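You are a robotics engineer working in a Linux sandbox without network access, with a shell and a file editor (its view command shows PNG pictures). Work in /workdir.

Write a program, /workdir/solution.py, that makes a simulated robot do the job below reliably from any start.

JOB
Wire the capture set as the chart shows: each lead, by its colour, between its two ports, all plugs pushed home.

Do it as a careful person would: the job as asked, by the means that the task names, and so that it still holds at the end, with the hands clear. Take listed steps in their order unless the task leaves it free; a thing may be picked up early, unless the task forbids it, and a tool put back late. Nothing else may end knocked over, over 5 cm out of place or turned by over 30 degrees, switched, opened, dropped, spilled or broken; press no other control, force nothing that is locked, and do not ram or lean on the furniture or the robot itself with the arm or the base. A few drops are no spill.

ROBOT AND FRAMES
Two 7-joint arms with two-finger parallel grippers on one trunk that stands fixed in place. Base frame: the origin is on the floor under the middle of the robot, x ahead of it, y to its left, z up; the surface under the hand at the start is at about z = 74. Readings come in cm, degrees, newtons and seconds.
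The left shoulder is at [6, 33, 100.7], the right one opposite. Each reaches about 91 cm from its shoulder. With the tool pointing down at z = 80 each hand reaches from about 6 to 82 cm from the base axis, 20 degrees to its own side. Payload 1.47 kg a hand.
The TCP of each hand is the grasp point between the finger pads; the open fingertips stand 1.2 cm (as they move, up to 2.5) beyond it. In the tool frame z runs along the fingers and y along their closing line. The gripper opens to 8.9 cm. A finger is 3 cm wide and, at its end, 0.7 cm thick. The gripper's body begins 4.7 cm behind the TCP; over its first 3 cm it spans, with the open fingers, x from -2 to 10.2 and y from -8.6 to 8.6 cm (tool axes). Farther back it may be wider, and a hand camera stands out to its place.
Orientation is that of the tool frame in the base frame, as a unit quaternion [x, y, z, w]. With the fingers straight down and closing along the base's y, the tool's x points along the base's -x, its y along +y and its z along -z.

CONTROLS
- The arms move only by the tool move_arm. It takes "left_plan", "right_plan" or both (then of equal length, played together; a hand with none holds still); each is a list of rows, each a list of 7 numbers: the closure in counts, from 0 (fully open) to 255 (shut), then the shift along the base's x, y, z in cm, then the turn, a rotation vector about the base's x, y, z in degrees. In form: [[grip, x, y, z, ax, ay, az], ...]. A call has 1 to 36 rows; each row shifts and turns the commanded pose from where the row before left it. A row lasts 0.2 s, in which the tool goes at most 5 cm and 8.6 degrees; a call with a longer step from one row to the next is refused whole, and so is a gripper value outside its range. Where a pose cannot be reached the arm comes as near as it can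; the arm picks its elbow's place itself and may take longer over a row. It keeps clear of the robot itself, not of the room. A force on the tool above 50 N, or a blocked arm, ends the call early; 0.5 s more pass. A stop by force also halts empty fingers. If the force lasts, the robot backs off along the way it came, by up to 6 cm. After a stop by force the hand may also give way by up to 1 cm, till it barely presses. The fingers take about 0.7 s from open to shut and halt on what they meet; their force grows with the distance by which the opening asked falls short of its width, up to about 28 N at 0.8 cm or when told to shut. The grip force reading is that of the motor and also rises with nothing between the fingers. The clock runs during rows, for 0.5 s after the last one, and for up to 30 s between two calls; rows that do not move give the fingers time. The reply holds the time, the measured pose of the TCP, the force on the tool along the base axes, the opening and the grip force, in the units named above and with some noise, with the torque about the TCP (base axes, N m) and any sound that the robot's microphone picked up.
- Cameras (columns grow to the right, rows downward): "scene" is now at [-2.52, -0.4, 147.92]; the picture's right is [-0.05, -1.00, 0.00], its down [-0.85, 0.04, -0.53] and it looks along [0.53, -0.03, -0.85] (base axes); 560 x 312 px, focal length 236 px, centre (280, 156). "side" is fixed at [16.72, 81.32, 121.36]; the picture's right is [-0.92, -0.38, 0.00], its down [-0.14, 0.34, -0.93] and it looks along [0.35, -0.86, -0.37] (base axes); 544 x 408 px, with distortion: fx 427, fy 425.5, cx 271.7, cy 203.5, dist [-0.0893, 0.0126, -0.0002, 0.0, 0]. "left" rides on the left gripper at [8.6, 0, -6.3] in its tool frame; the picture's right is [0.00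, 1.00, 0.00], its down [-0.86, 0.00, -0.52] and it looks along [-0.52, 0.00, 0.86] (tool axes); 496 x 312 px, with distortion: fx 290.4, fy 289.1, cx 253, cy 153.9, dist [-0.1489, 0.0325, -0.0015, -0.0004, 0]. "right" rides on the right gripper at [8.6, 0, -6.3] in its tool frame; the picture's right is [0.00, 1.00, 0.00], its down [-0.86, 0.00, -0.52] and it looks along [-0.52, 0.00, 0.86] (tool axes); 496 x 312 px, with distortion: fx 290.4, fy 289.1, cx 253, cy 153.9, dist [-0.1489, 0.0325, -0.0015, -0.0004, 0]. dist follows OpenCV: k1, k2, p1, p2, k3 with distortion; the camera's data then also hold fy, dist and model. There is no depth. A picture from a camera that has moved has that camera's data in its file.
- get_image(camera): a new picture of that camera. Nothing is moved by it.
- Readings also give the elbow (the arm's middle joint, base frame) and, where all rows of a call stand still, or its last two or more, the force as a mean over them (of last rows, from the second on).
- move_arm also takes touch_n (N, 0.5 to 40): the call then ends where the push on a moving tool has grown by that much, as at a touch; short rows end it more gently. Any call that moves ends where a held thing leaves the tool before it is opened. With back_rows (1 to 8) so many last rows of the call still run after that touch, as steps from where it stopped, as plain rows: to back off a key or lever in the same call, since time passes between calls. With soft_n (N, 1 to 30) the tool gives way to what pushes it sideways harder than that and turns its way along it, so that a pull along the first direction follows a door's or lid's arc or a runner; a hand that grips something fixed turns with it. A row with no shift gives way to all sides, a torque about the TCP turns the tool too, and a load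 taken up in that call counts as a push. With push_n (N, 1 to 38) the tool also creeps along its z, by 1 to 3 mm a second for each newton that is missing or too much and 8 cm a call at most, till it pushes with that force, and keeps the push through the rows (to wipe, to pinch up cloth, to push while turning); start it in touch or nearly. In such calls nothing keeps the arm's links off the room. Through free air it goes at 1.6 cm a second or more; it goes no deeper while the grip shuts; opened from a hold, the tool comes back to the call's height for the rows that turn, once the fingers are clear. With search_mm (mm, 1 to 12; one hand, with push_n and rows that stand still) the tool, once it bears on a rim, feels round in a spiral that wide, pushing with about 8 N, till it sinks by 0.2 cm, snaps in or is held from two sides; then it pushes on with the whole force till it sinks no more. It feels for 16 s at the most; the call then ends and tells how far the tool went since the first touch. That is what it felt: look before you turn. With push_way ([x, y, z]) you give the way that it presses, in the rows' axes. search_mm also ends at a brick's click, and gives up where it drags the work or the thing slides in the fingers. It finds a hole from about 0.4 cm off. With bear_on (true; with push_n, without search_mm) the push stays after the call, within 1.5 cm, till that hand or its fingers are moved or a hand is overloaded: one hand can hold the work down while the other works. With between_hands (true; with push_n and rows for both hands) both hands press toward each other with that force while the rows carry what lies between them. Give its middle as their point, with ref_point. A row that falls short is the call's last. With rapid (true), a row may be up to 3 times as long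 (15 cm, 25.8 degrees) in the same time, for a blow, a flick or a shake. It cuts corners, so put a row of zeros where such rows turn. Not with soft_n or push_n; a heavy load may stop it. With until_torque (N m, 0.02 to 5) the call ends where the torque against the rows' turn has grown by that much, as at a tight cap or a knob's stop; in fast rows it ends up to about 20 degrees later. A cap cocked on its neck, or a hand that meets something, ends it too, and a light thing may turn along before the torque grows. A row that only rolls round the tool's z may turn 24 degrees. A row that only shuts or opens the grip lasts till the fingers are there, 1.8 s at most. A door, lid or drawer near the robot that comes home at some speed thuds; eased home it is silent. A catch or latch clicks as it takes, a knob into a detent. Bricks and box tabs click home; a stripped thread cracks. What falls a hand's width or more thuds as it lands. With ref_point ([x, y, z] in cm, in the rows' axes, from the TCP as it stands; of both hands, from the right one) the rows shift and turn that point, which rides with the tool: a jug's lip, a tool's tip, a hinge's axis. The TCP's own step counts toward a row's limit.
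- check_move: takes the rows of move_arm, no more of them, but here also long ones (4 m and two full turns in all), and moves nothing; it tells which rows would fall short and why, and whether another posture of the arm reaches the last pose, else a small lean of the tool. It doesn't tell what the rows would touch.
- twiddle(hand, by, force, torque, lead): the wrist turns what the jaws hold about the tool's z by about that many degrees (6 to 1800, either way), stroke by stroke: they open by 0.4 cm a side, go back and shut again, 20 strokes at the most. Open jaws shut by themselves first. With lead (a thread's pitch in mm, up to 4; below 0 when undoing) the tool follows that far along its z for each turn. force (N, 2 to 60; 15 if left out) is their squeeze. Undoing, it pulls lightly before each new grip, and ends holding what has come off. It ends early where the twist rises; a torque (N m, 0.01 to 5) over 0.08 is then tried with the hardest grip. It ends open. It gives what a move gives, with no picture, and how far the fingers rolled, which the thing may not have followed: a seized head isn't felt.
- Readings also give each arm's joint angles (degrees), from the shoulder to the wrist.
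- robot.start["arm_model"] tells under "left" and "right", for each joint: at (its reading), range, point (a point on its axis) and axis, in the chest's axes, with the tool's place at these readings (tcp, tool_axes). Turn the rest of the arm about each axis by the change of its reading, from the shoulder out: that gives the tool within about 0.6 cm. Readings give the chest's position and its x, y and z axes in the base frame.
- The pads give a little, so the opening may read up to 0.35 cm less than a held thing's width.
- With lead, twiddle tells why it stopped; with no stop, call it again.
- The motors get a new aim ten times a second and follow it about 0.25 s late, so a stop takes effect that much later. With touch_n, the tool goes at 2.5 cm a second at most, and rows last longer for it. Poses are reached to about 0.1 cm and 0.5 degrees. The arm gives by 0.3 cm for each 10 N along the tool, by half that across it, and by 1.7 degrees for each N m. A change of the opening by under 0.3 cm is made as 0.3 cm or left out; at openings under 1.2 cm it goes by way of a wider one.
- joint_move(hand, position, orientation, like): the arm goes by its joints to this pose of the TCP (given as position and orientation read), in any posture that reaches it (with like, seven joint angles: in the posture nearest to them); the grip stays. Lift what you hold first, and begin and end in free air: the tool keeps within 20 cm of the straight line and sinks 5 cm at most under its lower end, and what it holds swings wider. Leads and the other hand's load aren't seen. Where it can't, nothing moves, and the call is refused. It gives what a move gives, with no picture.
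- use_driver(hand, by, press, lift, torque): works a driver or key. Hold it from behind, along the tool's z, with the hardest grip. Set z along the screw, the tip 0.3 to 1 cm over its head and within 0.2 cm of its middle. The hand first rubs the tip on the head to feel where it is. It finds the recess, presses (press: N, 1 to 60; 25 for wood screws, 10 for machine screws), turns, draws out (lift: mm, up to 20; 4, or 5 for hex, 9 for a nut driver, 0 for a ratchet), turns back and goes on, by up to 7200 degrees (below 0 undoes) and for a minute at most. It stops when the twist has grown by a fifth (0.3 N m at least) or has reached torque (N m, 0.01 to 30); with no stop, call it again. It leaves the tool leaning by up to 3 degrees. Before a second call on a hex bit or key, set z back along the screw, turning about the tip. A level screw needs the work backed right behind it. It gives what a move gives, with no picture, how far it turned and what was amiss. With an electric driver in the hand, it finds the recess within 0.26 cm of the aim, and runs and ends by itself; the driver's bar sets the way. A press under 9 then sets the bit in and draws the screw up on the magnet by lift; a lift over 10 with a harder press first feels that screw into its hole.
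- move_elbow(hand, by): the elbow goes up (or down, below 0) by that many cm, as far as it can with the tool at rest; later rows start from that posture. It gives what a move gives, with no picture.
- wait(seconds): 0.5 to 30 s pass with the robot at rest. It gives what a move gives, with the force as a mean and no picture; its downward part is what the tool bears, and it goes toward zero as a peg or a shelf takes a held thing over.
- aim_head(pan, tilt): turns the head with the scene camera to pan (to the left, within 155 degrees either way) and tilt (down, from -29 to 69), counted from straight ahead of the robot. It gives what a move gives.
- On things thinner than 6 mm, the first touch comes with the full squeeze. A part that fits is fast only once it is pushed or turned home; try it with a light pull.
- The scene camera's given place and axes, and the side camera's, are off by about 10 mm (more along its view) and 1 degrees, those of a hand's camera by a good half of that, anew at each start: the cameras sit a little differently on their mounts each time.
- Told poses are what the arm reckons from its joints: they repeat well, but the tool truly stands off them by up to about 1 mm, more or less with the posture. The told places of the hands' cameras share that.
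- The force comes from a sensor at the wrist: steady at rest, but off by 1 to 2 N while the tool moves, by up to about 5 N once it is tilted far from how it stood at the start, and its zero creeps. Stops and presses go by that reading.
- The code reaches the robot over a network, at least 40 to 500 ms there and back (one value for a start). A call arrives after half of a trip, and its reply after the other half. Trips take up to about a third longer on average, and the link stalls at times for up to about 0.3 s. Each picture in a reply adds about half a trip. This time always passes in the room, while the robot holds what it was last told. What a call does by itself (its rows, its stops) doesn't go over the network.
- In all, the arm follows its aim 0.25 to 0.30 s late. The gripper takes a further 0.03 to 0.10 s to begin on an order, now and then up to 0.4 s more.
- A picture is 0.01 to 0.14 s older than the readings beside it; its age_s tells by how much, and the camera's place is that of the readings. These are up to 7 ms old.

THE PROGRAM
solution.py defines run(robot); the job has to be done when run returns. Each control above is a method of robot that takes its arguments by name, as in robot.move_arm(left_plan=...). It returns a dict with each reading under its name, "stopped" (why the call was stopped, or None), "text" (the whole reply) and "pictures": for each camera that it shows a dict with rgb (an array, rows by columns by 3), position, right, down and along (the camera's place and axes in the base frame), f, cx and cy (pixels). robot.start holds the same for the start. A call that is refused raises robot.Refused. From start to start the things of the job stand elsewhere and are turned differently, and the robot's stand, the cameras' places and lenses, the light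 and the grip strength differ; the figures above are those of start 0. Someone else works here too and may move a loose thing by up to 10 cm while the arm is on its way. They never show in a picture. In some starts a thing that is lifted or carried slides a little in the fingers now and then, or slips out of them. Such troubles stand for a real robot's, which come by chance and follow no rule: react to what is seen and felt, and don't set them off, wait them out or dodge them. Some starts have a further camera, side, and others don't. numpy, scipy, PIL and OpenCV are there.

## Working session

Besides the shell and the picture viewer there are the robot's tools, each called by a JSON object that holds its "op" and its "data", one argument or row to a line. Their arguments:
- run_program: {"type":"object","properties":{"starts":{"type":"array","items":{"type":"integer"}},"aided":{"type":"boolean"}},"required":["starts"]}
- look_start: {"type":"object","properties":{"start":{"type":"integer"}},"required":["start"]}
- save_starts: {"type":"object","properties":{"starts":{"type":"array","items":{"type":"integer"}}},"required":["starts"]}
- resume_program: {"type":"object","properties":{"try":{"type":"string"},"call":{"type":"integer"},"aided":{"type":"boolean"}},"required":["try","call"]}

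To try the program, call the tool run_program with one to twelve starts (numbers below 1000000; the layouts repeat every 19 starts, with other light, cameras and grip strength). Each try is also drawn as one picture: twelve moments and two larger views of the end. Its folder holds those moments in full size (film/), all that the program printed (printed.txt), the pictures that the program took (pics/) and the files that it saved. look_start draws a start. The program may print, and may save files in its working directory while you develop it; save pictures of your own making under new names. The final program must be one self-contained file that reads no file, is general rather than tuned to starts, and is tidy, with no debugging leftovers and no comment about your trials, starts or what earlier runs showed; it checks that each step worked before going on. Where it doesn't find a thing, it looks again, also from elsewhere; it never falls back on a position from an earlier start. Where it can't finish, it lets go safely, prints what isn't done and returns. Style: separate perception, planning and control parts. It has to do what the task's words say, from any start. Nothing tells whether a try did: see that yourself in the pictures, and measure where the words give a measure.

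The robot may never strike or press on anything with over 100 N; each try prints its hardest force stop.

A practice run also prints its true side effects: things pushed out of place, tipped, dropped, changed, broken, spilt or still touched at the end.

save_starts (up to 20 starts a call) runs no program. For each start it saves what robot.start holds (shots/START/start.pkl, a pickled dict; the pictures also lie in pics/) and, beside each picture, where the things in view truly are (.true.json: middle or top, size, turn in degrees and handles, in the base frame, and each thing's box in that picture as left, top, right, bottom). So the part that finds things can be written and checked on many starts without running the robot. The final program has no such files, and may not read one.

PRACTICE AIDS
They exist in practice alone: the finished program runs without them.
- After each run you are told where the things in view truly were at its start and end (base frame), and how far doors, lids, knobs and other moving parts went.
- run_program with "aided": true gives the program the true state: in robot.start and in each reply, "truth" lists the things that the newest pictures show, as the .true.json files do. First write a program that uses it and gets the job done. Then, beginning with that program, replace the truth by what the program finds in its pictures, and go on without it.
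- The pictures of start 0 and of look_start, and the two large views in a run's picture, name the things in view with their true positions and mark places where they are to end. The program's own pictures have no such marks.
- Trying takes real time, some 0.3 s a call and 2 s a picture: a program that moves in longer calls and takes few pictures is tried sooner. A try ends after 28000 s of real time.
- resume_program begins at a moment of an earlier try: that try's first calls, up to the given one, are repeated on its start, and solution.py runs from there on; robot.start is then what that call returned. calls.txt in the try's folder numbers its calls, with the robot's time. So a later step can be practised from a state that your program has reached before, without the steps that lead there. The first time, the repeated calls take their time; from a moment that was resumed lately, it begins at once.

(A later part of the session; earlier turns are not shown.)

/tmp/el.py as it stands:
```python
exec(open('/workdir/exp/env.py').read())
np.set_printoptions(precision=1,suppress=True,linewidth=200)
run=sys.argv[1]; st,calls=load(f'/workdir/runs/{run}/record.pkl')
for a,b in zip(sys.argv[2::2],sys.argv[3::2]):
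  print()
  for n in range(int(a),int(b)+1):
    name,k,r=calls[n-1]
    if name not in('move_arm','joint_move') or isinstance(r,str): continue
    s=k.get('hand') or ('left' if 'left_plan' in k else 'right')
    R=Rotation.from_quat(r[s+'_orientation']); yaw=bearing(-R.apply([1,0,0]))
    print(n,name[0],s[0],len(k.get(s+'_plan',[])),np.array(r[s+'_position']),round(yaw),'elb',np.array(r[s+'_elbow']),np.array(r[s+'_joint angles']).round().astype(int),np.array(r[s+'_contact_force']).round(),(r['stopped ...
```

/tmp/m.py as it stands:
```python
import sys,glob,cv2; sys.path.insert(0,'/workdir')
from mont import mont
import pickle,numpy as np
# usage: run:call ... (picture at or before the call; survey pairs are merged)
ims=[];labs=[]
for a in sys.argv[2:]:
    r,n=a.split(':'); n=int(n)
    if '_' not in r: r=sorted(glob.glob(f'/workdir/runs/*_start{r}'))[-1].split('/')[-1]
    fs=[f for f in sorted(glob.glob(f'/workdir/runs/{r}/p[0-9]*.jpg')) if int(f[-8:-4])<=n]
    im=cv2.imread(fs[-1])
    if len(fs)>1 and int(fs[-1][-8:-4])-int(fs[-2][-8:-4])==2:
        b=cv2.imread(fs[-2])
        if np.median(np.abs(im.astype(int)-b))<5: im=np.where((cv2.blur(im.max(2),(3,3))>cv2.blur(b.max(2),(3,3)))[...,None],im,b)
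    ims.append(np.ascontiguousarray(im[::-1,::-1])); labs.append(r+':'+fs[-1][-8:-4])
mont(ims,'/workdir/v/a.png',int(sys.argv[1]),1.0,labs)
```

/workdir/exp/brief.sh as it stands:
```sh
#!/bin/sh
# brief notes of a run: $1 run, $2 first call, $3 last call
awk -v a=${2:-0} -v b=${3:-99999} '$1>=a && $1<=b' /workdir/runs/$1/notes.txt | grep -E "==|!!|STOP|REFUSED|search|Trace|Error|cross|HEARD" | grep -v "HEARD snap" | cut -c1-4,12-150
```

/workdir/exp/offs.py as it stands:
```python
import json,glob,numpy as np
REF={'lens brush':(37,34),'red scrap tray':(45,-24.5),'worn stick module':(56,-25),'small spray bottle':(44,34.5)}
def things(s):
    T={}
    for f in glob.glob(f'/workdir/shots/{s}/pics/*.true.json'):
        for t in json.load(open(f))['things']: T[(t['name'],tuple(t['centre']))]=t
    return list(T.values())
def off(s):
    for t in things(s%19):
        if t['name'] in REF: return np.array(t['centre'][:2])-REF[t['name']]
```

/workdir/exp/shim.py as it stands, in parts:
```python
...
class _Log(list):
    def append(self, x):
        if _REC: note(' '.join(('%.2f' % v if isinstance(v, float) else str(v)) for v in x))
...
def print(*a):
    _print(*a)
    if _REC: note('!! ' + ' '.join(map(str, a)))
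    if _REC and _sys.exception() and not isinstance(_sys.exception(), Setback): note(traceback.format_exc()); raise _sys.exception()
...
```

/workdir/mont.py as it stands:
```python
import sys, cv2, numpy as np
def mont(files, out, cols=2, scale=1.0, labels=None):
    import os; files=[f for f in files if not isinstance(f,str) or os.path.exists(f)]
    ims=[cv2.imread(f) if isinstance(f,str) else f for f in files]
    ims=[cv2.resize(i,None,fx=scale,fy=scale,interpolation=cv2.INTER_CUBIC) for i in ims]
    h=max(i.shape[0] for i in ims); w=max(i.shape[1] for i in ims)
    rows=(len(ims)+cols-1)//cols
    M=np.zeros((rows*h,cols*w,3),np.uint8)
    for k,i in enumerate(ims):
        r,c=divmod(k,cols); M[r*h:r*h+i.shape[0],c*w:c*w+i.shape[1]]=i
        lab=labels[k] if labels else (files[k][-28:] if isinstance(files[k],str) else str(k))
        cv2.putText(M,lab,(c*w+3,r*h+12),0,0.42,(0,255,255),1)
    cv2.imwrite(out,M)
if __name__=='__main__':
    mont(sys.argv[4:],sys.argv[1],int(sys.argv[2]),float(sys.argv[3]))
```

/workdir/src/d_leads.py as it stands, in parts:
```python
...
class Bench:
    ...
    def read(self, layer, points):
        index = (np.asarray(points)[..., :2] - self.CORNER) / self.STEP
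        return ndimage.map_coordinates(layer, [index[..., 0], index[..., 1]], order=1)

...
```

```bash
cd /workdir && for d in runs/02[467]_start*; do echo "$d $(grep ' seat ' $d/notes.txt | awk '{print $4}' | sort -n | tr '\n' ' ' | cut -c1-110)"; done | cut -c6-; awk '$1>=200 && $1<=300' runs/027_start70/notes.txt | grep -v "step\|eased" | cut -c1-160; ls runs/027_start70/film
```

```text
024_start19 0.04 0.09 
024_start21 0.05 0.10 0.12 0.13 0.13 0.14 0.15 0.15 0.15 0.15 0.15 0.16 0.16 0.16 0.18 0.19 0.20 0.22 
024_start23 0.05 0.07 0.08 0.08 0.09 0.10 0.11 0.12 0.13 0.14 0.15 0.19 0.19 0.28 0.32 0.32 
024_start24 0.07 0.14 0.19 0.23 
024_start26 
024_start29 0.00 0.04 0.06 0.08 0.10 0.12 
024_start30 0.01 0.01 0.01 0.02 0.02 0.03 0.05 0.05 0.07 0.07 0.07 0.07 0.08 0.09 0.09 0.12 
024_start31 -0.00 0.01 0.05 0.06 0.07 0.07 0.07 0.08 0.08 0.08 0.08 0.10 0.13 0.13 0.14 0.23 
024_start33 -0.01 -0.00 0.02 0.04 0.04 0.06 0.07 0.08 0.08 0.09 0.09 0.12 0.13 0.14 0.15 0.17 
024_start34 -0.03 -0.00 0.00 0.05 0.07 0.07 0.08 0.08 0.09 0.10 0.11 0.13 0.13 0.15 0.17 0.22 
024_start35 0.06 0.12 0.13 0.13 0.13 0.14 0.14 0.14 0.15 0.15 0.16 0.17 0.18 0.21 0.22 0.23 0.23 0.25 
024_start37 0.04 0.05 0.05 0.09 
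026_start38 0.01 0.03 0.03 0.04 0.04 0.04 0.04 0.05 0.06 0.06 0.08 0.08 0.08 0.11 0.14 0.14 0.16 0.17 0.18 0.18 0.19 0.20 
026_start40 0.14 0.16 0.16 0.16 0.17 0.18 0.18 0.18 0.19 0.20 0.22 0.23 0.26 0.27 0.31 0.32 
026_start41 -0.02 0.02 0.03 0.05 0.07 0.07 0.08 0.09 0.09 0.09 0.09 0.10 0.12 0.14 0.18 0.18 
026_start43 
026_start44 0.08 0.13 0.16 0.16 0.16 0.18 0.18 0.18 0.20 0.21 0.21 0.21 0.21 0.21 0.22 0.22 0.23 0.23 0.23 0.23 0.24 0.24 
026_start45 0.06 0.07 0.07 0.07 0.07 0.08 0.09 0.09 0.09 0.09 0.11 0.12 0.14 0.18 0.20 0.23 
026_start47 -0.08 -0.06 0.01 0.03 0.03 0.07 0.07 0.10 0.12 0.12 0.13 0.14 0.20 0.24 0.28 0.30 
026_start48 -0.07 -0.05 -0.05 -0.04 -0.04 -0.03 -0.03 -0.01 -0.00 -0.00 0.02 0.02 0.04 0.05 0.08 0.12 
026_start50 -0.02 -0.01 0.00 0.01 0.02 0.04 0.04 0.05 0.05 0.05 0.05 0.06 0.06 0.06 0.07 0.07 0.08 0.10 0.10 0.20 0.21 0.2
026_start51 -0.02 -0.02 -0.01 -0.00 0.00 0.01 0.01 0.01 0.02 0.02 0.03 0.03 0.04 0.05 0.06 0.07 
026_start52 -0.03 0.04 0.07 0.07 0.07 0.08 0.09 0.10 0.10 0.10 0.11 0.11 0.11 0.12 0.13 0.13 
026_start56 -0.02 0.00 0.01 0.01 0.02 0.03 0.03 0.05 0.05 0.06 0.08 0.08 0.09 0.10 0.10 0.10 
027_start55 -0.13 0.00 0.00 0.02 0.02 0.04 0.05 0.06 0.07 0.14 0.16 0.17 0.18 0.20 0.21 0.24 
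027_start57 0.60 0.60 0.60 0.61 0.61 0.61 0.61 0.61 0.62 0.62 0.62 0.62 0.62 0.62 0.62 0.62 0.63 0.63 0.63 0.63 0.63 0.63 
027_start58 -0.02 -0.02 0.01 0.02 0.04 0.05 0.07 0.07 0.08 0.09 0.09 0.10 0.10 0.11 0.12 0.14 
027_start59 -0.05 0.02 0.02 0.03 0.03 0.04 0.04 0.05 0.05 0.05 0.06 0.06 0.07 0.07 0.13 0.14 
027_start61 -0.00 0.01 0.01 0.01 0.02 0.03 0.05 0.05 0.06 0.06 0.06 0.07 0.08 0.09 0.10 0.10 0.11 0.12 0.13 0.16 0.19 0.19
027_start62 -0.07 -0.05 -0.02 -0.01 0.00 0.00 0.01 0.02 0.02 0.04 0.05 0.05 0.05 0.06 0.08 0.09 
027_start65 -0.02 -0.00 0.01 0.01 0.02 0.02 0.04 0.04 0.04 0.04 0.04 0.05 0.06 0.07 0.09 0.10 
027_start67 -0.02 -0.00 0.00 0.01 0.01 0.03 0.04 0.04 0.05 0.05 0.06 0.07 0.07 0.08 0.10 0.14 
027_start68 0.01 0.03 0.03 0.03 0.05 0.05 0.06 0.06 0.07 0.07 0.08 0.08 0.10 0.11 0.11 0.14 
027_start69 0.02 0.04 0.05 0.05 0.06 0.07 0.07 0.07 0.09 0.09 0.10 0.15 0.17 0.18 0.23 0.24 
027_start70 0.04 0.06 0.07 0.07 0.07 0.08 0.08 0.09 0.10 0.10 0.12 0.13 0.13 0.16 0.18 0.18 
027_start75 -0.49 -0.00 0.03 0.09 0.10 0.13 0.13 0.14 0.15 0.16 0.20 0.23 0.24 0.24 0.25 0.25 0.25 0.25 0.25 0.25 0.26 0.2
 203  361.9 HEARD snap
 207  366.4 seat 0.08 -0.03 0.46 0.01
 213  375.3 survey o:[[26, -45, -96], [35, -45, -102]] b:[[44, -2, 0], [45, 8, 0]] y:[[45, 18, -30], [43, 14, -30]]
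 213  375.3 9.39 4113 y@27,-18,0 B y@27,4,0 Y o@27,12,0 O
 213  375.3 == MOVE y@27,-18,0
 221  398.4 pinch right [27.62 23.65 74.23] -94.98 2.20 1.00 0.26
 224  405.2 down [-0.02  0.    0.11]
 226  407.4 gap 0.30
 238  435.0 survey o:[[26, -45, -96], [35, -45, -102]] b:[[45, 8, 0], [44, -2, -6]] y:[[44, -25, -18], [43, -16, -24]]
 238  435.0 7.18 1613 B y@27,4,0 Y o@27,12,0 O
 238  435.0 == PLUG blue [44.5  8.2] 0 -> 13.7
 244  447.9 stereo -13 0.00
 244  447.9 fit right [44.55  7.97 74.53] -3.98 0.00 [ 0.05 -0.23  0.  ]
 247  453.3 gap 2.09 -0.08
 250  458.7 tilt 0.50 [52.79 13.65 79.33]
 258  468.2 HEARD snap
 262  472.7 seat 0.07 0.03 -0.00 0.00
 268  481.6 survey o:[[26, -45, -96], [35, -45, -102]] b:[[55, 14, 0], [45, -2, -42]] y:[[43, -17, -24], [44, -25, -18]]
 268  481.6 == PLUG blue [44.8 -2. ] -42 -> 3.4
 274  491.6 stereo -13 0.00
 274  491.6 fit right [44.81 -2.   74.53] -42.64 0.00 [0.01 0.   0.  ]
 277  497.0 gap 2.13 0.02
 280  503.0 tilt 0.50 [52.79  3.35 79.43]
 287  511.2 HEARD snap
 291  515.8 seat 0.13 0.05 0.46 0.01
 297  525.4 survey o:[[26, -45, -96], [35, -45, -102]] y:[[43, -17, -24], [44, -25, -18]]
 297  525.4 8.80 382 o@27,4,0 O y@27,-8,0 Y
 297  525.4 == MOVE o@27,4,0
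 300  531.4 pinch right [ 32.18 -27.03  74.23] 184.00 2.20 0.00 -0.26
00_0s.png
01_31s.png
02_66s.png
03_90s.png
04_144s.png
05_185s.png
06_262s.png
07_325s.png
08_450s.png
09_559s.png
10_726s.png
11_802s.png
```

```bash
cd /workdir && python3 /tmp/el.py 027_start70 213 236 | cut -c1-150; ls runs/027_start70/p02[0-4]*; python3 /tmp/m.py 3 70:213 70:217 70:221 70:234 70:238 70:244
```

```text
214 j l 0 [ 27.  42. 136.] 70 elb [  3.   33.7 130.3] [  -5  -16  -10   58   -4  137 -128] [-0.  0.  0.] 
215 j r 0 [28.  22.4 93. ] 124 elb [ 18.9 -18.9 123.5] [ 37  32  40  88 -22  68 138] [0. 1. 0.] 
216 m r 4 [28.  22.4 84.4] 124 elb [ 20.4 -17.3 121.5] [ 39  37  36  94 -25  58 140] [0. 1. 0.] 
218 m r 3 [28.  22.4 93. ] 124 elb [ 18.9 -18.9 123.5] [ 38  32  40  88 -21  68 137] [0. 1. 0.] 
219 j r 0 [27.6 23.7 92.9] -95 elb [ 19.3 -17.8 122.6] [ 39  35  41  84 -24  70  -2] [0. 1. 0.] 
220 m r 4 [27.7 23.7 84.4] -95 elb [ 20.9 -16.5 120.5] [ 40  40  38  90 -27  60   0] [0. 1. 0.] 
222 m r 2 [27.7 23.6 84.5] -95 elb [ 20.9 -16.5 120.6] [ 40  40  38  90 -27  60   0] [0. 1. 0.] 
223 m r 3 [27.6 23.6 79. ] -95 elb [ 21.7 -15.3 118.7] [ 41  44  35  92 -30  53   2] [0. 1. 0.] 
224 m r 16 [27.6 23.6 76.6] -95 elb [ 22.1 -14.6 117.7] [ 42  47  34  92 -31  51   3] [0. 0. 1.] stopped in row 15 (right hand): the forc
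225 m r 1 [27.6 23.6 76.6] -95 elb [ 22.  -14.6 117.7] [ 42  46  34  92 -31  51   3] [0. 1. 0.] 
226 m r 2 [27.6 23.6 76.7] -95 elb [ 22.  -14.6 117.7] [ 42  46  34  92 -31  51   3] [0. 0. 0.] 
227 m r 16 [ 37.4  19.3 102.9] -95 elb [ 20.2 -19.5 123.1] [ 34  33  39  68 -20  85 -15] [ 0.  0. -0.] 
228 m r 24 [ 43.9 -18.3 103. ] -69 elb [  3.2 -30.7 130.2] [ -5 -15  23 121   6  73 -95] [ 0.  1. -0.] 
229 m r 24 [ 27.7 -18.5  81.8] -69 elb [ -4.4 -32.  128.6] [  9 -29  30 168  22  39 -93] [0. 1. 0.] 
230 m r 13 [ 27.  -18.3  76.9] -69 elb [  1.9 -30.7 130.1] [  8 -16  33 172  23  23 -91] [0. 1. 0.] 
231 m r 2 [ 27.  -18.3  76.9] -69 elb [  1.9 -30.7 130.1] [  8 -16  33 172  23  23 -91] [0. 1. 0.] 
232 m r 2 [ 27.  -18.3  79.9] -69 elb [ -3.1 -31.6 129. ] [  9 -26  32 171  25  34 -93] [0. 1. 0.] 
233 m r 5 [ 27.  -18.3  93. ] -69 elb [-12.3 -33.8 124.2] [  9 -47  23 159  19  67 -93] [ 0.  1. -0.] 
234 j r 0 [ 32.5 -18.4 105.9] -180 elb [-17.  -39.6 118.4] [ 20 -63  17 158  -2  55  32] [0. 1. 0.] 
235 m r 2 [ 32.5 -18.4 105.9] -180 elb [-17.  -39.6 118.4] [ 20 -63  17 158  -2  55  32] [0. 1. 0.] 
runs/027_start70/p0207.jpg
runs/027_start70/p0211.jpg
runs/027_start70/p0213.jpg
runs/027_start70/p0217.jpg
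runs/027_start70/p0221.jpg
runs/027_start70/p0236.jpg
runs/027_start70/p0238.jpg
runs/027_start70/p0242.jpg
runs/027_start70/p0244.jpg
```

View /workdir/v/a.png

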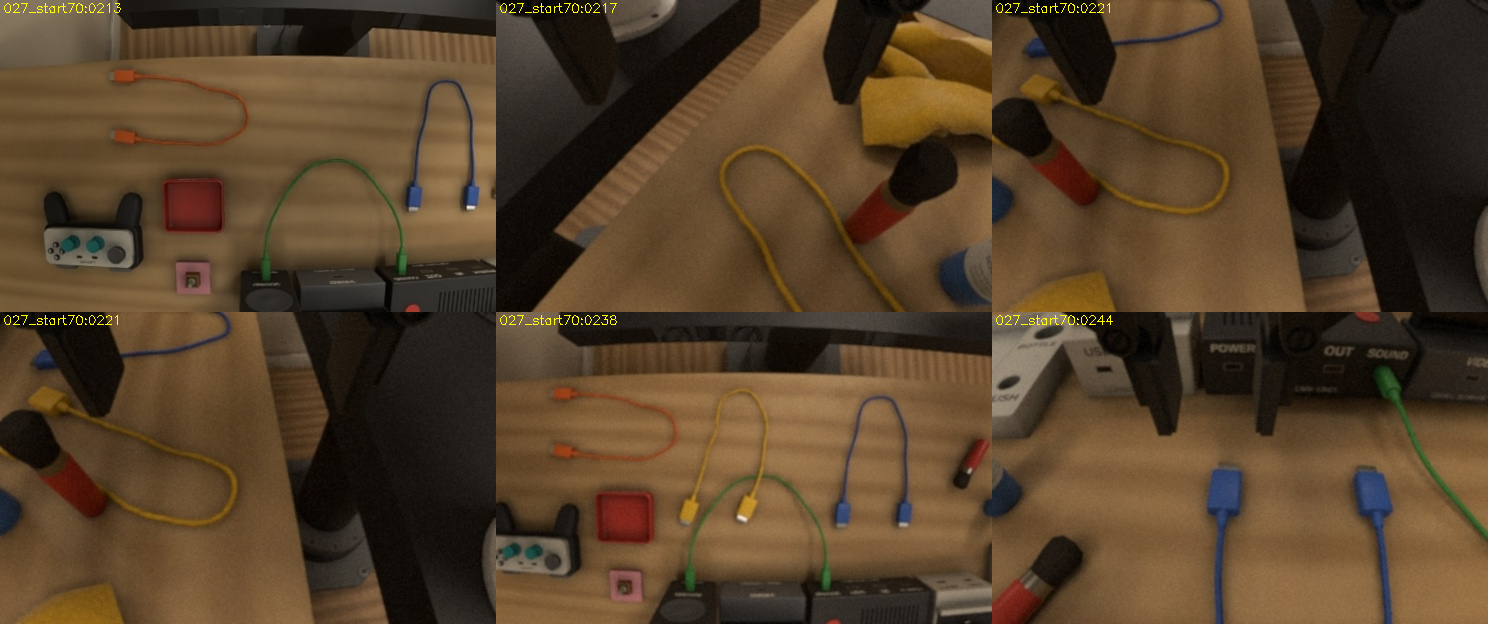

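```bash
cd /workdir && exp/brief.sh 027_start75 | cut -c1-130; grep -n "seat" runs/027_start75/notes.txt | cut -c1-80 | tail -32
```

```text
  62 cross ('green', 'orange') {('orange', 'green')}
  64 cross ('green', 'yellow') {('yellow', 'green')}
  66 cross ('orange', 'yellow') {('orange', 'yellow')}
  66 == MOVE o~30,0
  88 == MOVE y~-30,0
 112 cross ('green', 'yellow') {('yellow', 'green')}
 112 == MOVE y@37,-17,-90
 136 == MOVE b@32,26,0
 157 == PLUG green [49.   9.8] -18 -> -14.3
 187 == PLUG green [48.4 12. ] 72 -> 5.1
 205 search [57.28  4.85 79.28] [-6.64  0.96  0.52] [0.93, -0.16, 0.35] : it sank and bears again, or is held from two sides; the 
 218 search [57.24  4.87 79.43] [-6.21  0.08  2.39] [0.66, -0.06, 0.15] : it sank and bears again, or is held from two sides; the 
 243 == MOVE b@32,-10,0
 264 == MOVE o@32,20,0
 285 == PLUG orange [48.8 23.8] 0 -> 28.7
 302 search [57.24 28.45 79.53] [-7.86  0.1   0.78] [0.64, -0.2, 0.46] : it sank and bears again, or is held from two sides; the c
 314 search [57.15 28.33 79.55] [-5.45 -0.04  1.69] [0.4, -0.35, 0.25] : it sank and bears again, or is held from two sides; the c
 326 search [56.9  28.34 79.14] [-5.95  0.1   1.73] [0.42, -0.32, 0.08] : it sank and bears again, or is held from two sides; the 
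 339 == PLUG orange [50.  16.6] -42 -> 17.7
 360 search [57.82 17.9  79.94] [-7.69 -0.3   0.22] [0.6, 0.34, 0.65] : it sank and bears again, or is held from two sides; the co
 375 search [57.76 17.8  79.97] [-7.73  0.73  0.22] [0.43, 0.13, 0.55] 
 389 search [57.52 17.71 79.6 ] [-8.02  0.46  0.4 ] [0.41, 0.06, 0.5] : it sank and bears again, or is held from two sides; the co
 402 == MOVE b@32,18,0
 422 == PLUG blue [49.7 13.2] 0 -> 13.5
 450 == PLUG blue [50.2 23.4] 18 -> 23.9
 468 search [57.19 23.51 79.29] [-7.77  0.8   0.34] [0.41, -0.34, 0.3] : it sank and bears again, or is held from two sides; the c
 480 search [57.24 23.5  79.51] [-7.75  0.88  1.03] [0.32, -0.36, 0.39] : it sank and bears again, or is held from two sides; the 
 492 search [57.27 23.61 79.37] [-8.04 -0.15  0.34] [0.63, -0.25, 0.53] : it sank and bears again, or is held from two sides; the 
 505 == MOVE y@32,2,0
 526 == PLUG yellow [49.1 -4. ] 0 -> -4.1
 544 search [57.5  -4.3  79.32] [-8.08  0.96  1.  ] [0.47, -0.11, 0.13] 
 556 == PLUG yellow [50.2  6.6] 30 -> 9.3
 574 search [57.62  8.97 79.43] [-7.39  1.71  0.29] [0.73, -0.34, 0.44] 
 580 == INSPECT
 680 == INSPECT
 729 == INSPECT
 768 !! Done: all plugs were seen home in their ports.
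265: 550 1062.9 seat 0.03 0.11 -1.03 0.02
280: 580 1123.5 seat -0.00 0.30 3.57 0.06
282: 586 1132.2 seat 0.13 0.28 -0.15 0.02
283: 591 1137.4 seat 0.10 0.26 -0.36 0.00
284: 596 1142.0 seat 0.26 0.17 0.72 0.02
291: 608 1157.8 seat 0.25 0.19 0.69 0.01
292: 613 1162.2 seat 0.25 0.08 -0.07 0.00
293: 615 1163.6 seat 0.29 0.24 3.67 0.03
300: 627 1179.3 seat 0.24 0.07 0.22 0.02
301: 632 1184.0 seat 0.28 0.15 0.74 0.02
302: 637 1190.2 seat 0.37 0.07 -0.58 0.02
310: 650 1207.2 seat 0.35 0.06 -0.56 0.01
317: 662 1222.9 seat 0.35 0.04 -0.80 0.01
325: 675 1239.9 seat 0.34 0.08 -0.21 0.02
326: 680 1245.0 seat 0.32 -0.07 0.25 0.00
328: 685 1251.3 seat 0.13 0.27 -0.28 0.02
329: 690 1256.3 seat 0.16 0.24 -0.37 0.00
330: 695 1261.2 seat 0.20 0.16 0.39 0.03
331: 700 1265.7 seat 0.25 0.08 0.20 0.00
332: 702 1267.1 seat 0.23 0.13 0.49 0.02
333: 707 1271.7 seat 0.30 0.14 0.69 0.00
334: 712 1276.5 seat 0.33 0.06 -0.19 0.01
335: 717 1281.7 seat 0.37 -0.08 -0.07 0.00
342: 729 1297.3 seat 0.28 -0.07 0.47 0.01
344: 734 1303.6 seat 0.09 0.28 -0.24 0.01
345: 739 1308.6 seat 0.14 0.26 -0.10 0.00
346: 744 1313.5 seat 0.24 0.16 0.54 0.03
347: 749 1318.0 seat 0.25 0.07 0.01 0.01
348: 751 1319.4 seat 0.25 0.07 0.56 0.03
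349: 756 1324.1 seat 0.25 0.13 0.97 0.00
350: 761 1330.4 seat 0.33 0.07 -0.31 0.01
351: 766 1335.6 seat 0.30 -0.09 0.21 0.01
```

```bash
cd /workdir && awk '$1>=157 && $1<=243' runs/027_start75/notes.txt | cut -c1-150; python3 /tmp/m.py 3 75:163 75:181 75:193 75:717 75:766 75:761
```

```text
 157  303.9 survey o:[[55, 5, -6], [54, 0, -6]] b:[[49, 30, -6], [50, 21, 0]] y:[[42, -34, -78], [34, -34, -78]] g:[[49, 15, 12], [49, 10, -18]]
 157  303.9 13.11 1469 G b@32,20,0 B o@32,14,0 O y@32,4,0 Y
 157  303.9 == PLUG green [49.   9.8] -18 -> -14.3
 163  317.6 stereo -13 0.00
 163  317.6 fit left [48.92  9.74 74.5 ] -17.05 0.00 [-0.08 -0.06  0.  ]
 166  322.9 gap 1.20 0.05
 169  329.9 tilt 0.50 [ 57.91 -14.34  79.17]
 171  332.3    step [ -1.52 -14.39  79.1 ] [0. 0. 0.] False
 172  333.5    step [ -1.25 -14.39  79.15] [-4.  1.  1.] False
 173  334.7    step [ -0.94 -14.37  79.16] [-4.  1.  0.] False
 174  335.9    step [ -0.85 -14.39  79.14] [-7.  3.  2.] False
 175  337.1    step [ -0.76 -14.39  79.16] [-10.   2.   1.] False
 176  338.3    step [ -0.64 -14.33  79.17] [-14.   2.   2.] False
 177  339.5 HEARD snap
 177  339.5    step [ -0.23 -14.35  79.16] [-11.  -1.  -0.] True
 178  340.7    eased [-1. -0. -1.]
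 181  344.1 seat 0.27 -0.08 0.47 0.00
 187  352.5 survey o:[[55, 6, 0], [54, 0, -6]] b:[[49, 30, -6], [50, 21, -6]] y:[[42, -34, -78], [34, -34, -78]] g:[[48, 12, 72], [60, -16, 0]]
 187  352.5 == PLUG green [48.4 12. ] 72 -> 5.1
 193  361.3 stereo 13 -5.32
 193  361.3 fit left [48.32 11.78 74.64] 73.63 0.02 [-0.08 -0.22  0.14]
 196  366.4 gap 1.20 -0.04
 199  372.8 tilt 0.50 [57.91  5.06 79.07]
 201  375.2    step [-1.57  5.08 78.99] [-2. -0.  0.] False
 202  376.4    step [-1.56  5.03 78.94] [-9.  2.  2.] False
 203  377.6    step [-1.54  5.04 78.97] [-15.   2.   3.] False
 204  378.8    eased [-2. -0. -1.]
 205  385.0 search [57.28  4.85 79.28] [-6.64  0.96  0.52] [0.93, -0.16, 0.35] : it sank and bears again, or is held from two sides; the comm
 206  386.2    step [-0.61  4.85 79.3 ] [-9.  2.  3.] False
 207  387.4    step [-0.51  4.84 79.35] [-12.   2.   4.] False
 208  388.6    step [-0.48  4.85 79.37] [-17.   1.   2.] False
 209  389.8    step [-0.46  4.86 79.37] [-21.   2.   2.] False
 210  391.0    eased [-2. -0. -2.]
 212  394.0 tilt -3 [58.04  5.06 79.21]
 214  396.4    step [-1.52  5.01 79.21] [-2. -1.  1.] False
 215  397.6    step [-1.5   4.96 79.21] [-9.  1.  4.] False
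 216  398.8    step [-1.47  4.96 79.25] [-15.   1.   4.] False
 217  400.0    eased [-2. -1.  1.]
 218  403.1 search [57.24  4.87 79.43] [-6.21  0.08  2.39] [0.66, -0.06, 0.15] : it sank and bears again, or is held from two sides; the comm
 219  404.3    step [-0.78  4.86 79.46] [-9.  2.  3.] False
 220  405.5    step [-0.76  4.87 79.47] [-13.   1.   4.] False
 221  406.7    step [-0.75  4.89 79.48] [-17.   1.   3.] False
 222  407.9    step [-0.72  4.89 79.51] [-23.   2.   4.] False
 223  409.1    eased [-4. -0.  0.]
 225  412.3 tilt 4 [57.78  5.06 78.93]
 227  414.7    step [-1.57  5.11 78.88] [-2.  0. -0.] False
 228  415.9    step [-1.45  5.   78.94] [-8.  0.  2.] False
 229  417.1    step [-1.09  4.93 79.02] [-7. -0.  1.] False
 230  418.3    step [-0.82  4.94 79.05] [-9.  1.  2.] False
 231  419.5    step [-0.73  4.93 79.05] [-14.   1.   3.] False
 232  420.7    step [-0.61  4.94 79.08] [-17.   0.   3.] False
 233  421.9 HEARD snap
 233  421.9    step [-0.13  4.93 79.09] [-16.  -0.   1.] True
 234  423.1    eased [-3.  0.  0.]
 237  426.5 seat 0.34 0.10 0.35 0.01
 243  435.8 survey o:[[54, 0, -6], [55, 6, -6]] b:[[49, 30, -6], [50, 22, 0]] y:[[34, -34, -72], [42, -34, -78]]
 243  435.8 8.69 5401 b@32,-10,0 o@32,20,0 O y@32,18,0 b@32,-12,0 Y b@32,18,0 B
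 243  435.8 barred y@32,18,0
 243  435.8 10.19 6033 b@32,-10,0 o@32,20,0 O y@32,6,0 b@32,-12,0 y@32,18,0 Y b@32,18,0 B
 243  435.8 == MOVE b@32,-10,0
```

View /workdir/v/a.png

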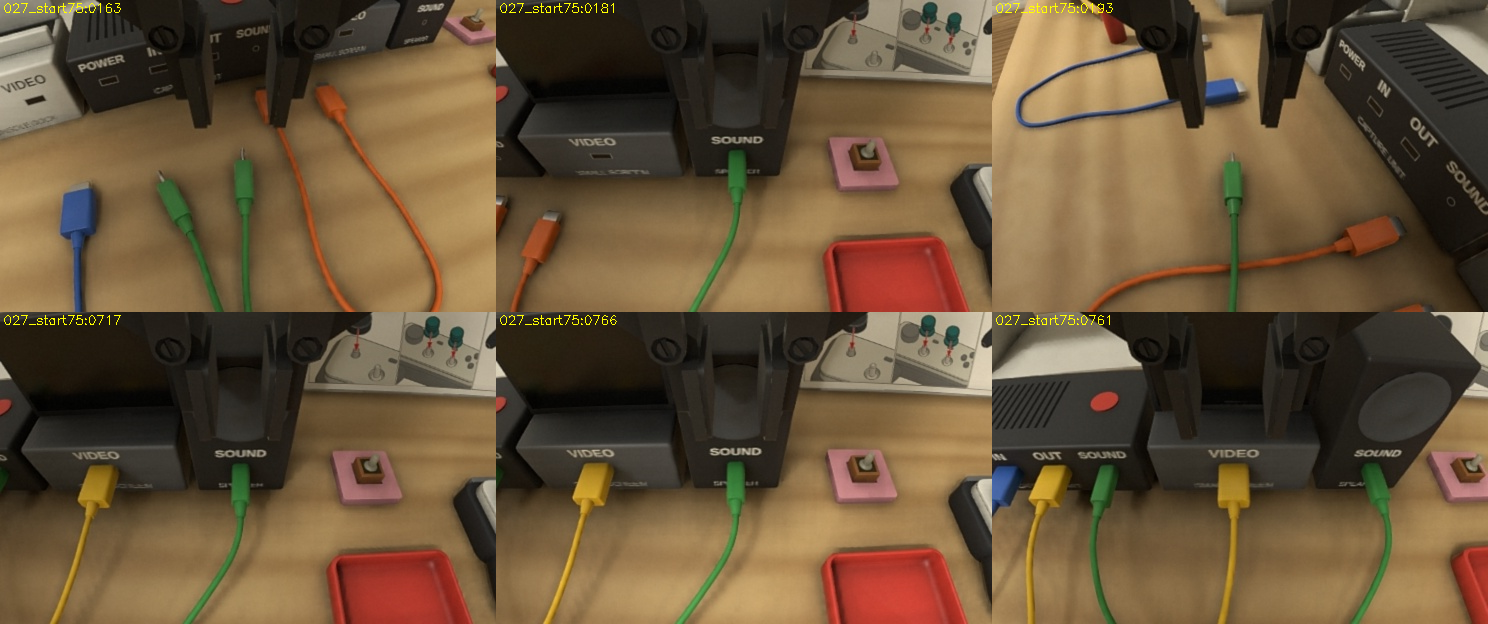

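```bash
cd /workdir && cat > /tmp/f5.py <<'E'
import re,glob,sys,numpy as np
sys.path[:0]=['/workdir/exp']
from offs import off
np.set_printoptions(precision=2,suppress=True,linewidth=200)
PY=np.array([28.45,23.6,17.5,13.3,9.1,4.9,-4.3,-14.5])
nums=lambda s:[float(x) for x in re.findall(r'-?\d+\.?\d*(?:e-?\d+)?',s)]
for d in sorted(glob.glob('/workdir/runs/02[67]_start*')):
    n=int(d.split('start')[-1]); L=open(d+'/notes.txt').read().split('\n'); o=off(n%19) if callable(off) else off[n%19]
    f=nums([l for l in L if ' face ' in l][0][12:]); err=np.array([55+o[0]-f[0],np.mean(PY+o[1]-f[3:]),77.2-f[2]])
    out=[];nom=None;ns=0
    for l in L:
        t=l[12:]
        if t.startswith('tilt'): nom=nums(t)[1:4]
        if t.startswith('search'): ns+=1
        if t.strip().startswith('step') and t.endswith('True') and nom:
            p=nums(t); out.append([p[0],p[1]-nom[1],p[2]-nom[2]]); nom=None
    out=np.array(out)
    if len(out): print(n,'err',err,'felt mean',out.mean(0),'sd',out.std(0),len(out),'searches',ns)
E
python3 /tmp/f5.py
```

```text
38 err [-0.08 -0.02 -0.02] felt mean [ 0.04 -0.04 -0.06] sd [0.11 0.05 0.02] 8 searches 0
40 err [-0.18  0.03  0.  ] felt mean [-0.11  0.05 -0.03] sd [0.11 0.04 0.03] 8 searches 0
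41 err [-0.03  0.08  0.04] felt mean [ 0.04  0.08 -0.  ] sd [0.08 0.06 0.02] 8 searches 1
44 err [-0.1   0.09 -0.1 ] felt mean [-0.07  0.1  -0.11] sd [0.08 0.04 0.02] 8 searches 0
45 err [-0.05  0.04 -0.04] felt mean [ 0.03  0.07 -0.09] sd [0.06 0.02 0.04] 8 searches 3
47 err [ 0.04 -0.06  0.07] felt mean [ 0.06 -0.05 -0.02] sd [0.09 0.05 0.04] 8 searches 0
48 err [0.07 0.   0.04] felt mean [ 0.11  0.01 -0.02] sd [0.09 0.03 0.03] 8 searches 0
50 err [-0.02 -0.02 -0.02] felt mean [ 0.06 -0.01 -0.05] sd [0.05 0.03 0.05] 8 searches 2
51 err [-0.02  0.    0.  ] felt mean [0.08 0.01 0.  ] sd [0.06 0.03 0.04] 8 searches 0
52 err [-0.04 -0.   -0.02] felt mean [-0.03 -0.   -0.05] sd [0.1  0.02 0.02] 8 searches 0
56 err [-0.07  0.06  0.  ] felt mean [ 0.02  0.07 -0.01] sd [0.06 0.03 0.04] 8 searches 0
55 err [0.02 0.04 0.05] felt mean [ 0.05  0.07 -0.06] sd [0.1  0.05 0.06] 8 searches 1
57 err [-0.98 -0.05  0.39] felt mean [-0.86 -0.07  0.41] sd [0.12 0.07 0.1 ] 24 searches 36
58 err [ 0.03  0.03 -0.02] felt mean [ 0.11  0.04 -0.05] sd [0.12 0.02 0.02] 8 searches 0
59 err [-0.02  0.02  0.05] felt mean [0.04 0.05 0.01] sd [0.04 0.06 0.02] 8 searches 0
61 err [ 0.02 -0.02  0.03] felt mean [ 0.03 -0.01 -0.  ] sd [0.08 0.04 0.06] 8 searches 0
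62 err [ 0.02  0.13 -0.08] felt mean [ 0.13  0.09 -0.09] sd [0.06 0.07 0.03] 8 searches 0
65 err [-0.02  0.05  0.07] felt mean [ 0.02  0.03 -0.01] sd [0.04 0.02 0.02] 8 searches 0
67 err [-0.01  0.04  0.04] felt mean [0.06 0.02 0.  ] sd [0.05 0.05 0.03] 8 searches 0
68 err [-0.09 -0.06  0.01] felt mean [ 0.02 -0.03  0.01] sd [0.06 0.03 0.02] 8 searches 0
69 err [-0.1   0.   -0.04] felt mean [-0.04  0.   -0.07] sd [0.11 0.04 0.05] 8 searches 0
70 err [-0.07 -0.06 -0.04] felt mean [ 0.02 -0.03 -0.07] sd [0.08 0.02 0.03] 8 searches 0
75 err [-0.19 -0.18  0.25] felt mean [-0.12 -0.15  0.25] sd [0.19 0.12 0.15] 8 searches 13
```

```bash
cd /workdir && for s in 62 69 67 61 65; do echo "-- $s"; exp/brief.sh 027_start$s | sed 's/== //; s/PLUG \(.\)[a-z]* \[[^]]*\]/P\1/; s/ *\([0-9]*\) /\1:/' | cut -c1-60 | tr '\n' ';'; echo; done; python3 /tmp/ins.py 027 2>&1 | grep -v "start57\|start75" | head -30 | cut -c1-170
```

```text
-- 62
51:MOVE g@26,-17,-90;78:MOVE o@22,16,0;99:MOVE o@22,12,0;119:MOVE y~16,4;142:MOVE y~30,-4;167:MOVE o@22,2,0;187:MOVE o@22,14,0;207:Po 0 -> 33.3;237:Po -60 -> 22.3;266:MOVE b@22,12,0;289:MOVE y@22,-4,0;310:Pb 0 -> 28.4;339:Pb -54 -> 18.1;368:MOVE y@22,4,0;389:Py -6 -> 13.9;418:Py -42 -> 0.6;447:MOVE g@22,2,0;468:Pg -12 -> 9.7;523:Pg -30 -> -9.6;548:INSPECT;583:!! Done: all plugs were seen home in their ports.;
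-- 69
59:cross ('blue', 'orange') {('blue', 'orange')};63:cross ('green', 'yellow') {('green', 'yellow')};63:MOVE g@30,-21,-90;84:MOVE g@30,-21,-90;105:MOVE g@30,-21,-90;128:MOVE y@27,-47,90;151:MOVE b~30,0;175:cross ('blue', 'orange') {('blue', 'orange')};175:MOVE b@22,20,0;197:Pb 6 -> 23.6;227:Pb -30 -> 13.3;255:MOVE o@22,14,0;275:MOVE y@22,0,0;297:MOVE o@22,16,0;317:MOVE o@22,14,0;337:Po 0 -> 28.4;366:Po -30 -> 17.5;395:Py 0 -> -4.3;424:Py 30 -> 9.1;453:MOVE g@22,-2,0;478:Pg 0 -> 4.9;531:Pg -42 -> -14.5;554:INSPECT;592:!! Done: all plugs were seen home in their ports.;
-- 67
55:cross ('green', 'orange') {('green', 'orange')};55:MOVE y@27,-53,90;76:MOVE b~-30,0;103:MOVE b@22,11,0;123:MOVE g@22,-19,0;144:MOVE g@22,-19,0;164:Pg -6 -> -24.6;195:Pg 42 -> -5.1;227:MOVE y@22,-13,0;251:MOVE b@27,-49,90;274:Po 6 -> 18.3;304:Po -72 -> 7.4;333:MOVE y@22,9,0;353:MOVE y@22,9,0;374:MOVE y@22,9,0;395:MOVE y@22,9,0;415:MOVE y@22,9,0;435:MOVE y@22,9,0;456:Py 0 -> -14.4;485:Py 66 -> -0.9;514:MOVE b@22,9,0;535:Pb 0 -> 13.5;565:Pb -30 -> 3.3;589:INSPECT;626:!! Done: all plugs were seen home in their ports.;
-- 61
61:cross ('blue', 'orange') set();65:cross ('green', 'yellow') {('green', 'yellow')};65:MOVE b@22,-7,0;87:MOVE g@26,-16,-90;109:MOVE o@22,13,0;130:Py -6 -> 0.7;159:Py 72 -> 14.1;189:Po 0 -> 33.4;219:Po -66 -> 22.5;248:MOVE b@22,13,0;271:MOVE g@22,-3,0;291:Pb 0 -> 28.6;320:Pb -48 -> 18.3;349:Pg 6 -> -9.5;379:Pg 42 -> 9.9;403:INSPECT;451:INSPECT;486:!! Done: all plugs were seen home in their ports.;
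-- 65
55:cross ('green', 'orange') {('orange', 'green')};59:cross ('green', 'yellow') {('yellow', 'green')};59:MOVE b@27,-53,90;83:MOVE y@22,-17,0;113:cross ('orange', 'yellow') {('yellow', 'orange')};113:MOVE y@22,-19,0;134:MOVE o@22,15,0;159:cross ('green', 'orange') set();159:MOVE g@22,-5,0;180:MOVE o@22,11,0;200:Po -12 -> 18.4;230:Po -36 -> 7.5;259:MOVE g@22,11,0;279:Py 6 -> -0.9;308:Py -54 -> -14.3;337:MOVE g@22,-13,0;358:MOVE b@22,9,0;379:Pg -6 -> -5.1;410:Pg -36 -> -24.5;440:MOVE b@22,9,0;460:MOVE b@22,9,0;480:Pb -6 -> 13.6;510:Pb -30 -> 3.3;533:INSPECT;570:!! Done: all plugs were seen home in their ports.;
55 332 yellow 13 -2.30 | 2.08 0.13 | T0.50 -0.92/-13 S 0./-9* [-3.  0.  0.]
55 363 yellow 13 0.00 | 2.11 0.35 | T0.50 0.04/-10* [-2. -0. -2.]
57 110 yellow 13 0.00 | 2.11 0.05 | T0.50 -1.89/-12 S -0.89/-13* -0.79/-22 -0.79/-22 -0.82/-23 [-2.  1. -0.]
57 189 yellow 13 0.00 | 2.11 0.01 | T0.50 -1.9/-12 S -0.97/-10* -0.83/-23 -0.86/-21 -0.73/-21 [-1.  0. -0.]
57 287 yellow 13 0.00 | 2.08 0.05 | T0.50 -1.98/-12 S -1.13/-10* -0.83/-22 -0.82/-22 -0.84/-22 [-1.  0. -2.]
57 382 yellow 13 0.00 | 2.11 -0.14 | T0.50 -1.92/-12 S -0.86/-16* -0.94/-21 -0.89/-22 -0.84/-22 [-2.  1. -0.]
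57 482 yellow 13 0.00 | 2.11 0.16 | T0.50 -1.8/-10 S -0.89/-12* -0.75/-22 -0.76/-22 -0.72/-22 [-1.  2. -1.]
57 567 yellow 13 0.00 | 2.08 0.00 | T0.50 -1.92/-11 S -1./-6* -0.73/-21 -0.79/-20 -0.81/-22 [-2.  0. -0.]
57 646 yellow -13 0.00 | 2.11 -0.05 | T0.50 -1.88/-15 S -0.95/-11* -0.76/-23 -0.68/-23 -0.8/-22 [-2.  0. -2.]
57 749 yellow 13 0.00 | 2.11 -0.01 | T0.50 -1.95/-12 S -1.03/-14* -0.75/-22 -0.76/-22 -0.81/-21 [0. 0. 0.]
57 856 yellow 13 0.00 | 2.08 -0.02 | T0.50 -1.76/-11 S -1.21/-22 T-3 -1.3/-13 S -0.86/-19* -0.58/-21 -0.65/-23 -0.63/-22 [-3.  1.  0.]
57 975 yellow 13 0.00 | 2.11 0.02 | T0.50 -1.76/-12 S -1.36/-23 T-3 -1.26/-14 S -0.78/-10* -0.64/-23 -0.7/-23 -0.63/-21 [-0. -0.  0.]
57 1068 yellow -13 0.00 | 2.08 0.02 | T0.50 -1.88/-12 S -0.92/-18* -0.61/-23 -0.55/-23 -0.69/-24 [-2.  1.  0.]
57 1166 yellow 13 0.00 | 2.08 0.03 | T0.50 -1.76/-11 S -0.8/-16* -0.62/-21 -0.57/-23 -0.62/-21 [-0. -2. -0.]
57 1246 yellow -13 0.00 | 2.11 -0.02 | T0.50 -1.38/-11 S -0.83/-17* -0.59/-21 -0.62/-23 -0.71/-23 [-2.  0.  0.]
57 1347 yellow 13 0.00 | 2.11 0.07 | T0.50 -1.75/-13 S -0.83/-11* -0.66/-21 -0.59/-20 -0.62/-21 [ 0. -0. -0.]
57 1427 yellow -13 0.00 | 2.11 -0.05 | T0.50 -1.89/-12 S -0.86/-15* -0.63/-23 -0.62/-21 -0.61/-21 [-2. -0. -0.]
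57 1507 yellow -13 0.00 | 2.11 0.08 | T0.50 -1.74/-12 S -1.08/-21 T-3 -1.77/-12 S -0.83/-20* -0.64/-21 -0.52/-22 -0.63/-22 [ 0. -0. -0.]
57 1621 yellow 13 0.00 | 2.11 0.07 | T0.50 -1.76/-12 S -0.84/-11* -0.64/-22 -0.61/-23 -0.73/-21 [-2.  0.  0.]
57 1700 yellow -13 0.00 | 2.08 0.02 | T0.50 -1.79/-13 S -0.9/-22 -0.6/-22 -0.68/-21 -0.56/-21 [-2. -1. -0.]
57 1782 yellow -13 0.00 | 2.08 0.06 | T0.50 -1.71/-12 S -1.01/-22 T-3 -1.7/-12 S -1.09/-22 T4 -1.25/-12 S -0.59/-12* -0.51/-24 -0.62/-23 -0.61/-21 [-3.  0.  0.]
57 1907 yellow -13 0.00 | 2.11 0.00 | T0.50 -1.74/-13 S -0.79/-12* -0.58/-22 -0.59/-23 -0.68/-22 [ 0. -1.  0.]
57 1986 yellow -13 0.00 | 2.08 -0.02 | T0.50 -1.79/-12 S -1.06/-21 T-3 -1.78/-12 S -1.42/-24 T4 -1.7/-12 S -0.86/-12* -0.74/-21 -0.59/-21 -0.66/-22 [-2. -0.  0.]
57 2089 yellow -13 0.00 | 2.08 0.05 | T0.50 -1.74/-13 S -0.8/-16* -0.6/-21 -0.54/-22 -0.59/-23 [-2. -1. -0.]
57 2190 yellow 13 0.00 | 2.11 0.07 | T0.50 -1.76/-12 S -1.23/-23 T-3 -1.32/-14 S -1.21/-23 T4 -1.24/-13 S -0.68/-9* -0.74/-22 -0.68/-21 -0.61/-22 [-0. -1. -0.]
57 2296 yellow -13 0.00 | 2.11 0.04 | T0.50 -1.88/-12 S -0.94/-10* -0.69/-21 -0.68/-22 -0.52/-21 [-1. -0.  0.]
57 2376 yellow -13 0.00 | 2.11 0.04 | T0.50 -1.77/-13 S -1.09/-21 T-3 -1.37/-11 S -1.1/-24 T4 -1.28/-12 S -0.6/-11* -0.64/-22 -0.69/-21 -0.65/-23 [-2.  1. -0.]
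58 199 yellow 13 0.00 | 2.06 0.21 | T0.50 0.04/-12* [-2. -0. -2.]
58 295 blue -13 -6.68 | 2.13 0.04 | T0.50 -0.02/-21 T-3 0.38/-15* [-3. -0.  0.]
58 361 green -13 0.00 | 1.19 0.03 | T0.50 -0.34/-22 T-3 -0.62/-24 T4 0.04/-10* [-3.  0. -0.]
```

```bash
cd /workdir && awk '$1>=333 && $1<=460' runs/027_start67/notes.txt | grep -v "step\|eased\|down\|gap" | cut -c1-130; python3 /tmp/m.py 3 67:333 67:353 67:374 67:395 67:435 67:456 69:84 69:105 69:128 65:379 65:440 65:460
```

```text
 333  657.7 survey b:[[30, -31, 96], [21, -32, 96]] y:[[39, -8, -12], [40, -15, 6]]
 333  657.7 6.91 212 y@22,9,0 Y b@22,9,0 B
 333  657.7 == MOVE y@22,9,0
 336  664.5 pinch right [ 21.59 -12.25  74.21] -95.73 2.20 0.25 -0.21
 353  701.3 survey b:[[30, -31, 96], [21, -32, 90]] y:[[40, 6, 0], [39, 15, -6]]
 353  701.3 7.41 207 y@22,9,0 Y b@22,9,0 B
 353  701.3 == MOVE y@22,9,0
 356  707.7 pinch right [21.86  9.54 74.21] 258.30 2.20 0.25 -0.23
 374  744.5 survey b:[[30, -31, 96], [21, -32, 96]] y:[[39, 15, -6], [40, 7, 0]]
 374  744.5 7.96 211 y@22,9,0 Y b@22,9,0 B
 374  744.5 == MOVE y@22,9,0
 377  750.9 pinch right [21.88  9.93 74.21] -102.98 2.20 0.25 -0.21
 395  787.6 survey b:[[30, -32, 96], [21, -32, 90]] y:[[40, 6, 0], [39, 15, -6]]
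 395  787.6 8.41 207 y@22,9,0 Y b@22,9,0 B
 395  787.6 == MOVE y@22,9,0
 398  793.7 pinch right [21.77  9.43 74.21] 258.73 2.20 0.00 -0.31
 415  828.9 survey b:[[30, -31, 96], [21, -32, 96]] y:[[40, 7, 0], [39, 15, -6]]
 415  828.9 9.47 231 y@22,9,0 Y b@22,9,0 B
 415  828.9 == MOVE y@22,9,0
 418  835.2 pinch right [21.73  9.31 74.21] 267.29 2.20 0.00 -0.32
 435  871.2 survey b:[[30, -31, 96], [21, -32, 96]] y:[[40, 6, 0], [39, 15, -6]]
 435  871.2 9.41 206 y@22,9,0 Y b@22,9,0 B
 435  871.2 == MOVE y@22,9,0
 438  877.5 pinch right [21.87  9.78 74.21] 257.47 2.20 0.25 -0.23
 456  914.1 survey b:[[30, -31, 96], [21, -32, 96]] y:[[39, 15, -6], [40, 7, 0]]
 456  914.1 9.75 206 Y b@22,9,0 B
 456  914.1 == PLUG yellow [39.5  6.6] 0 -> -14.4
```

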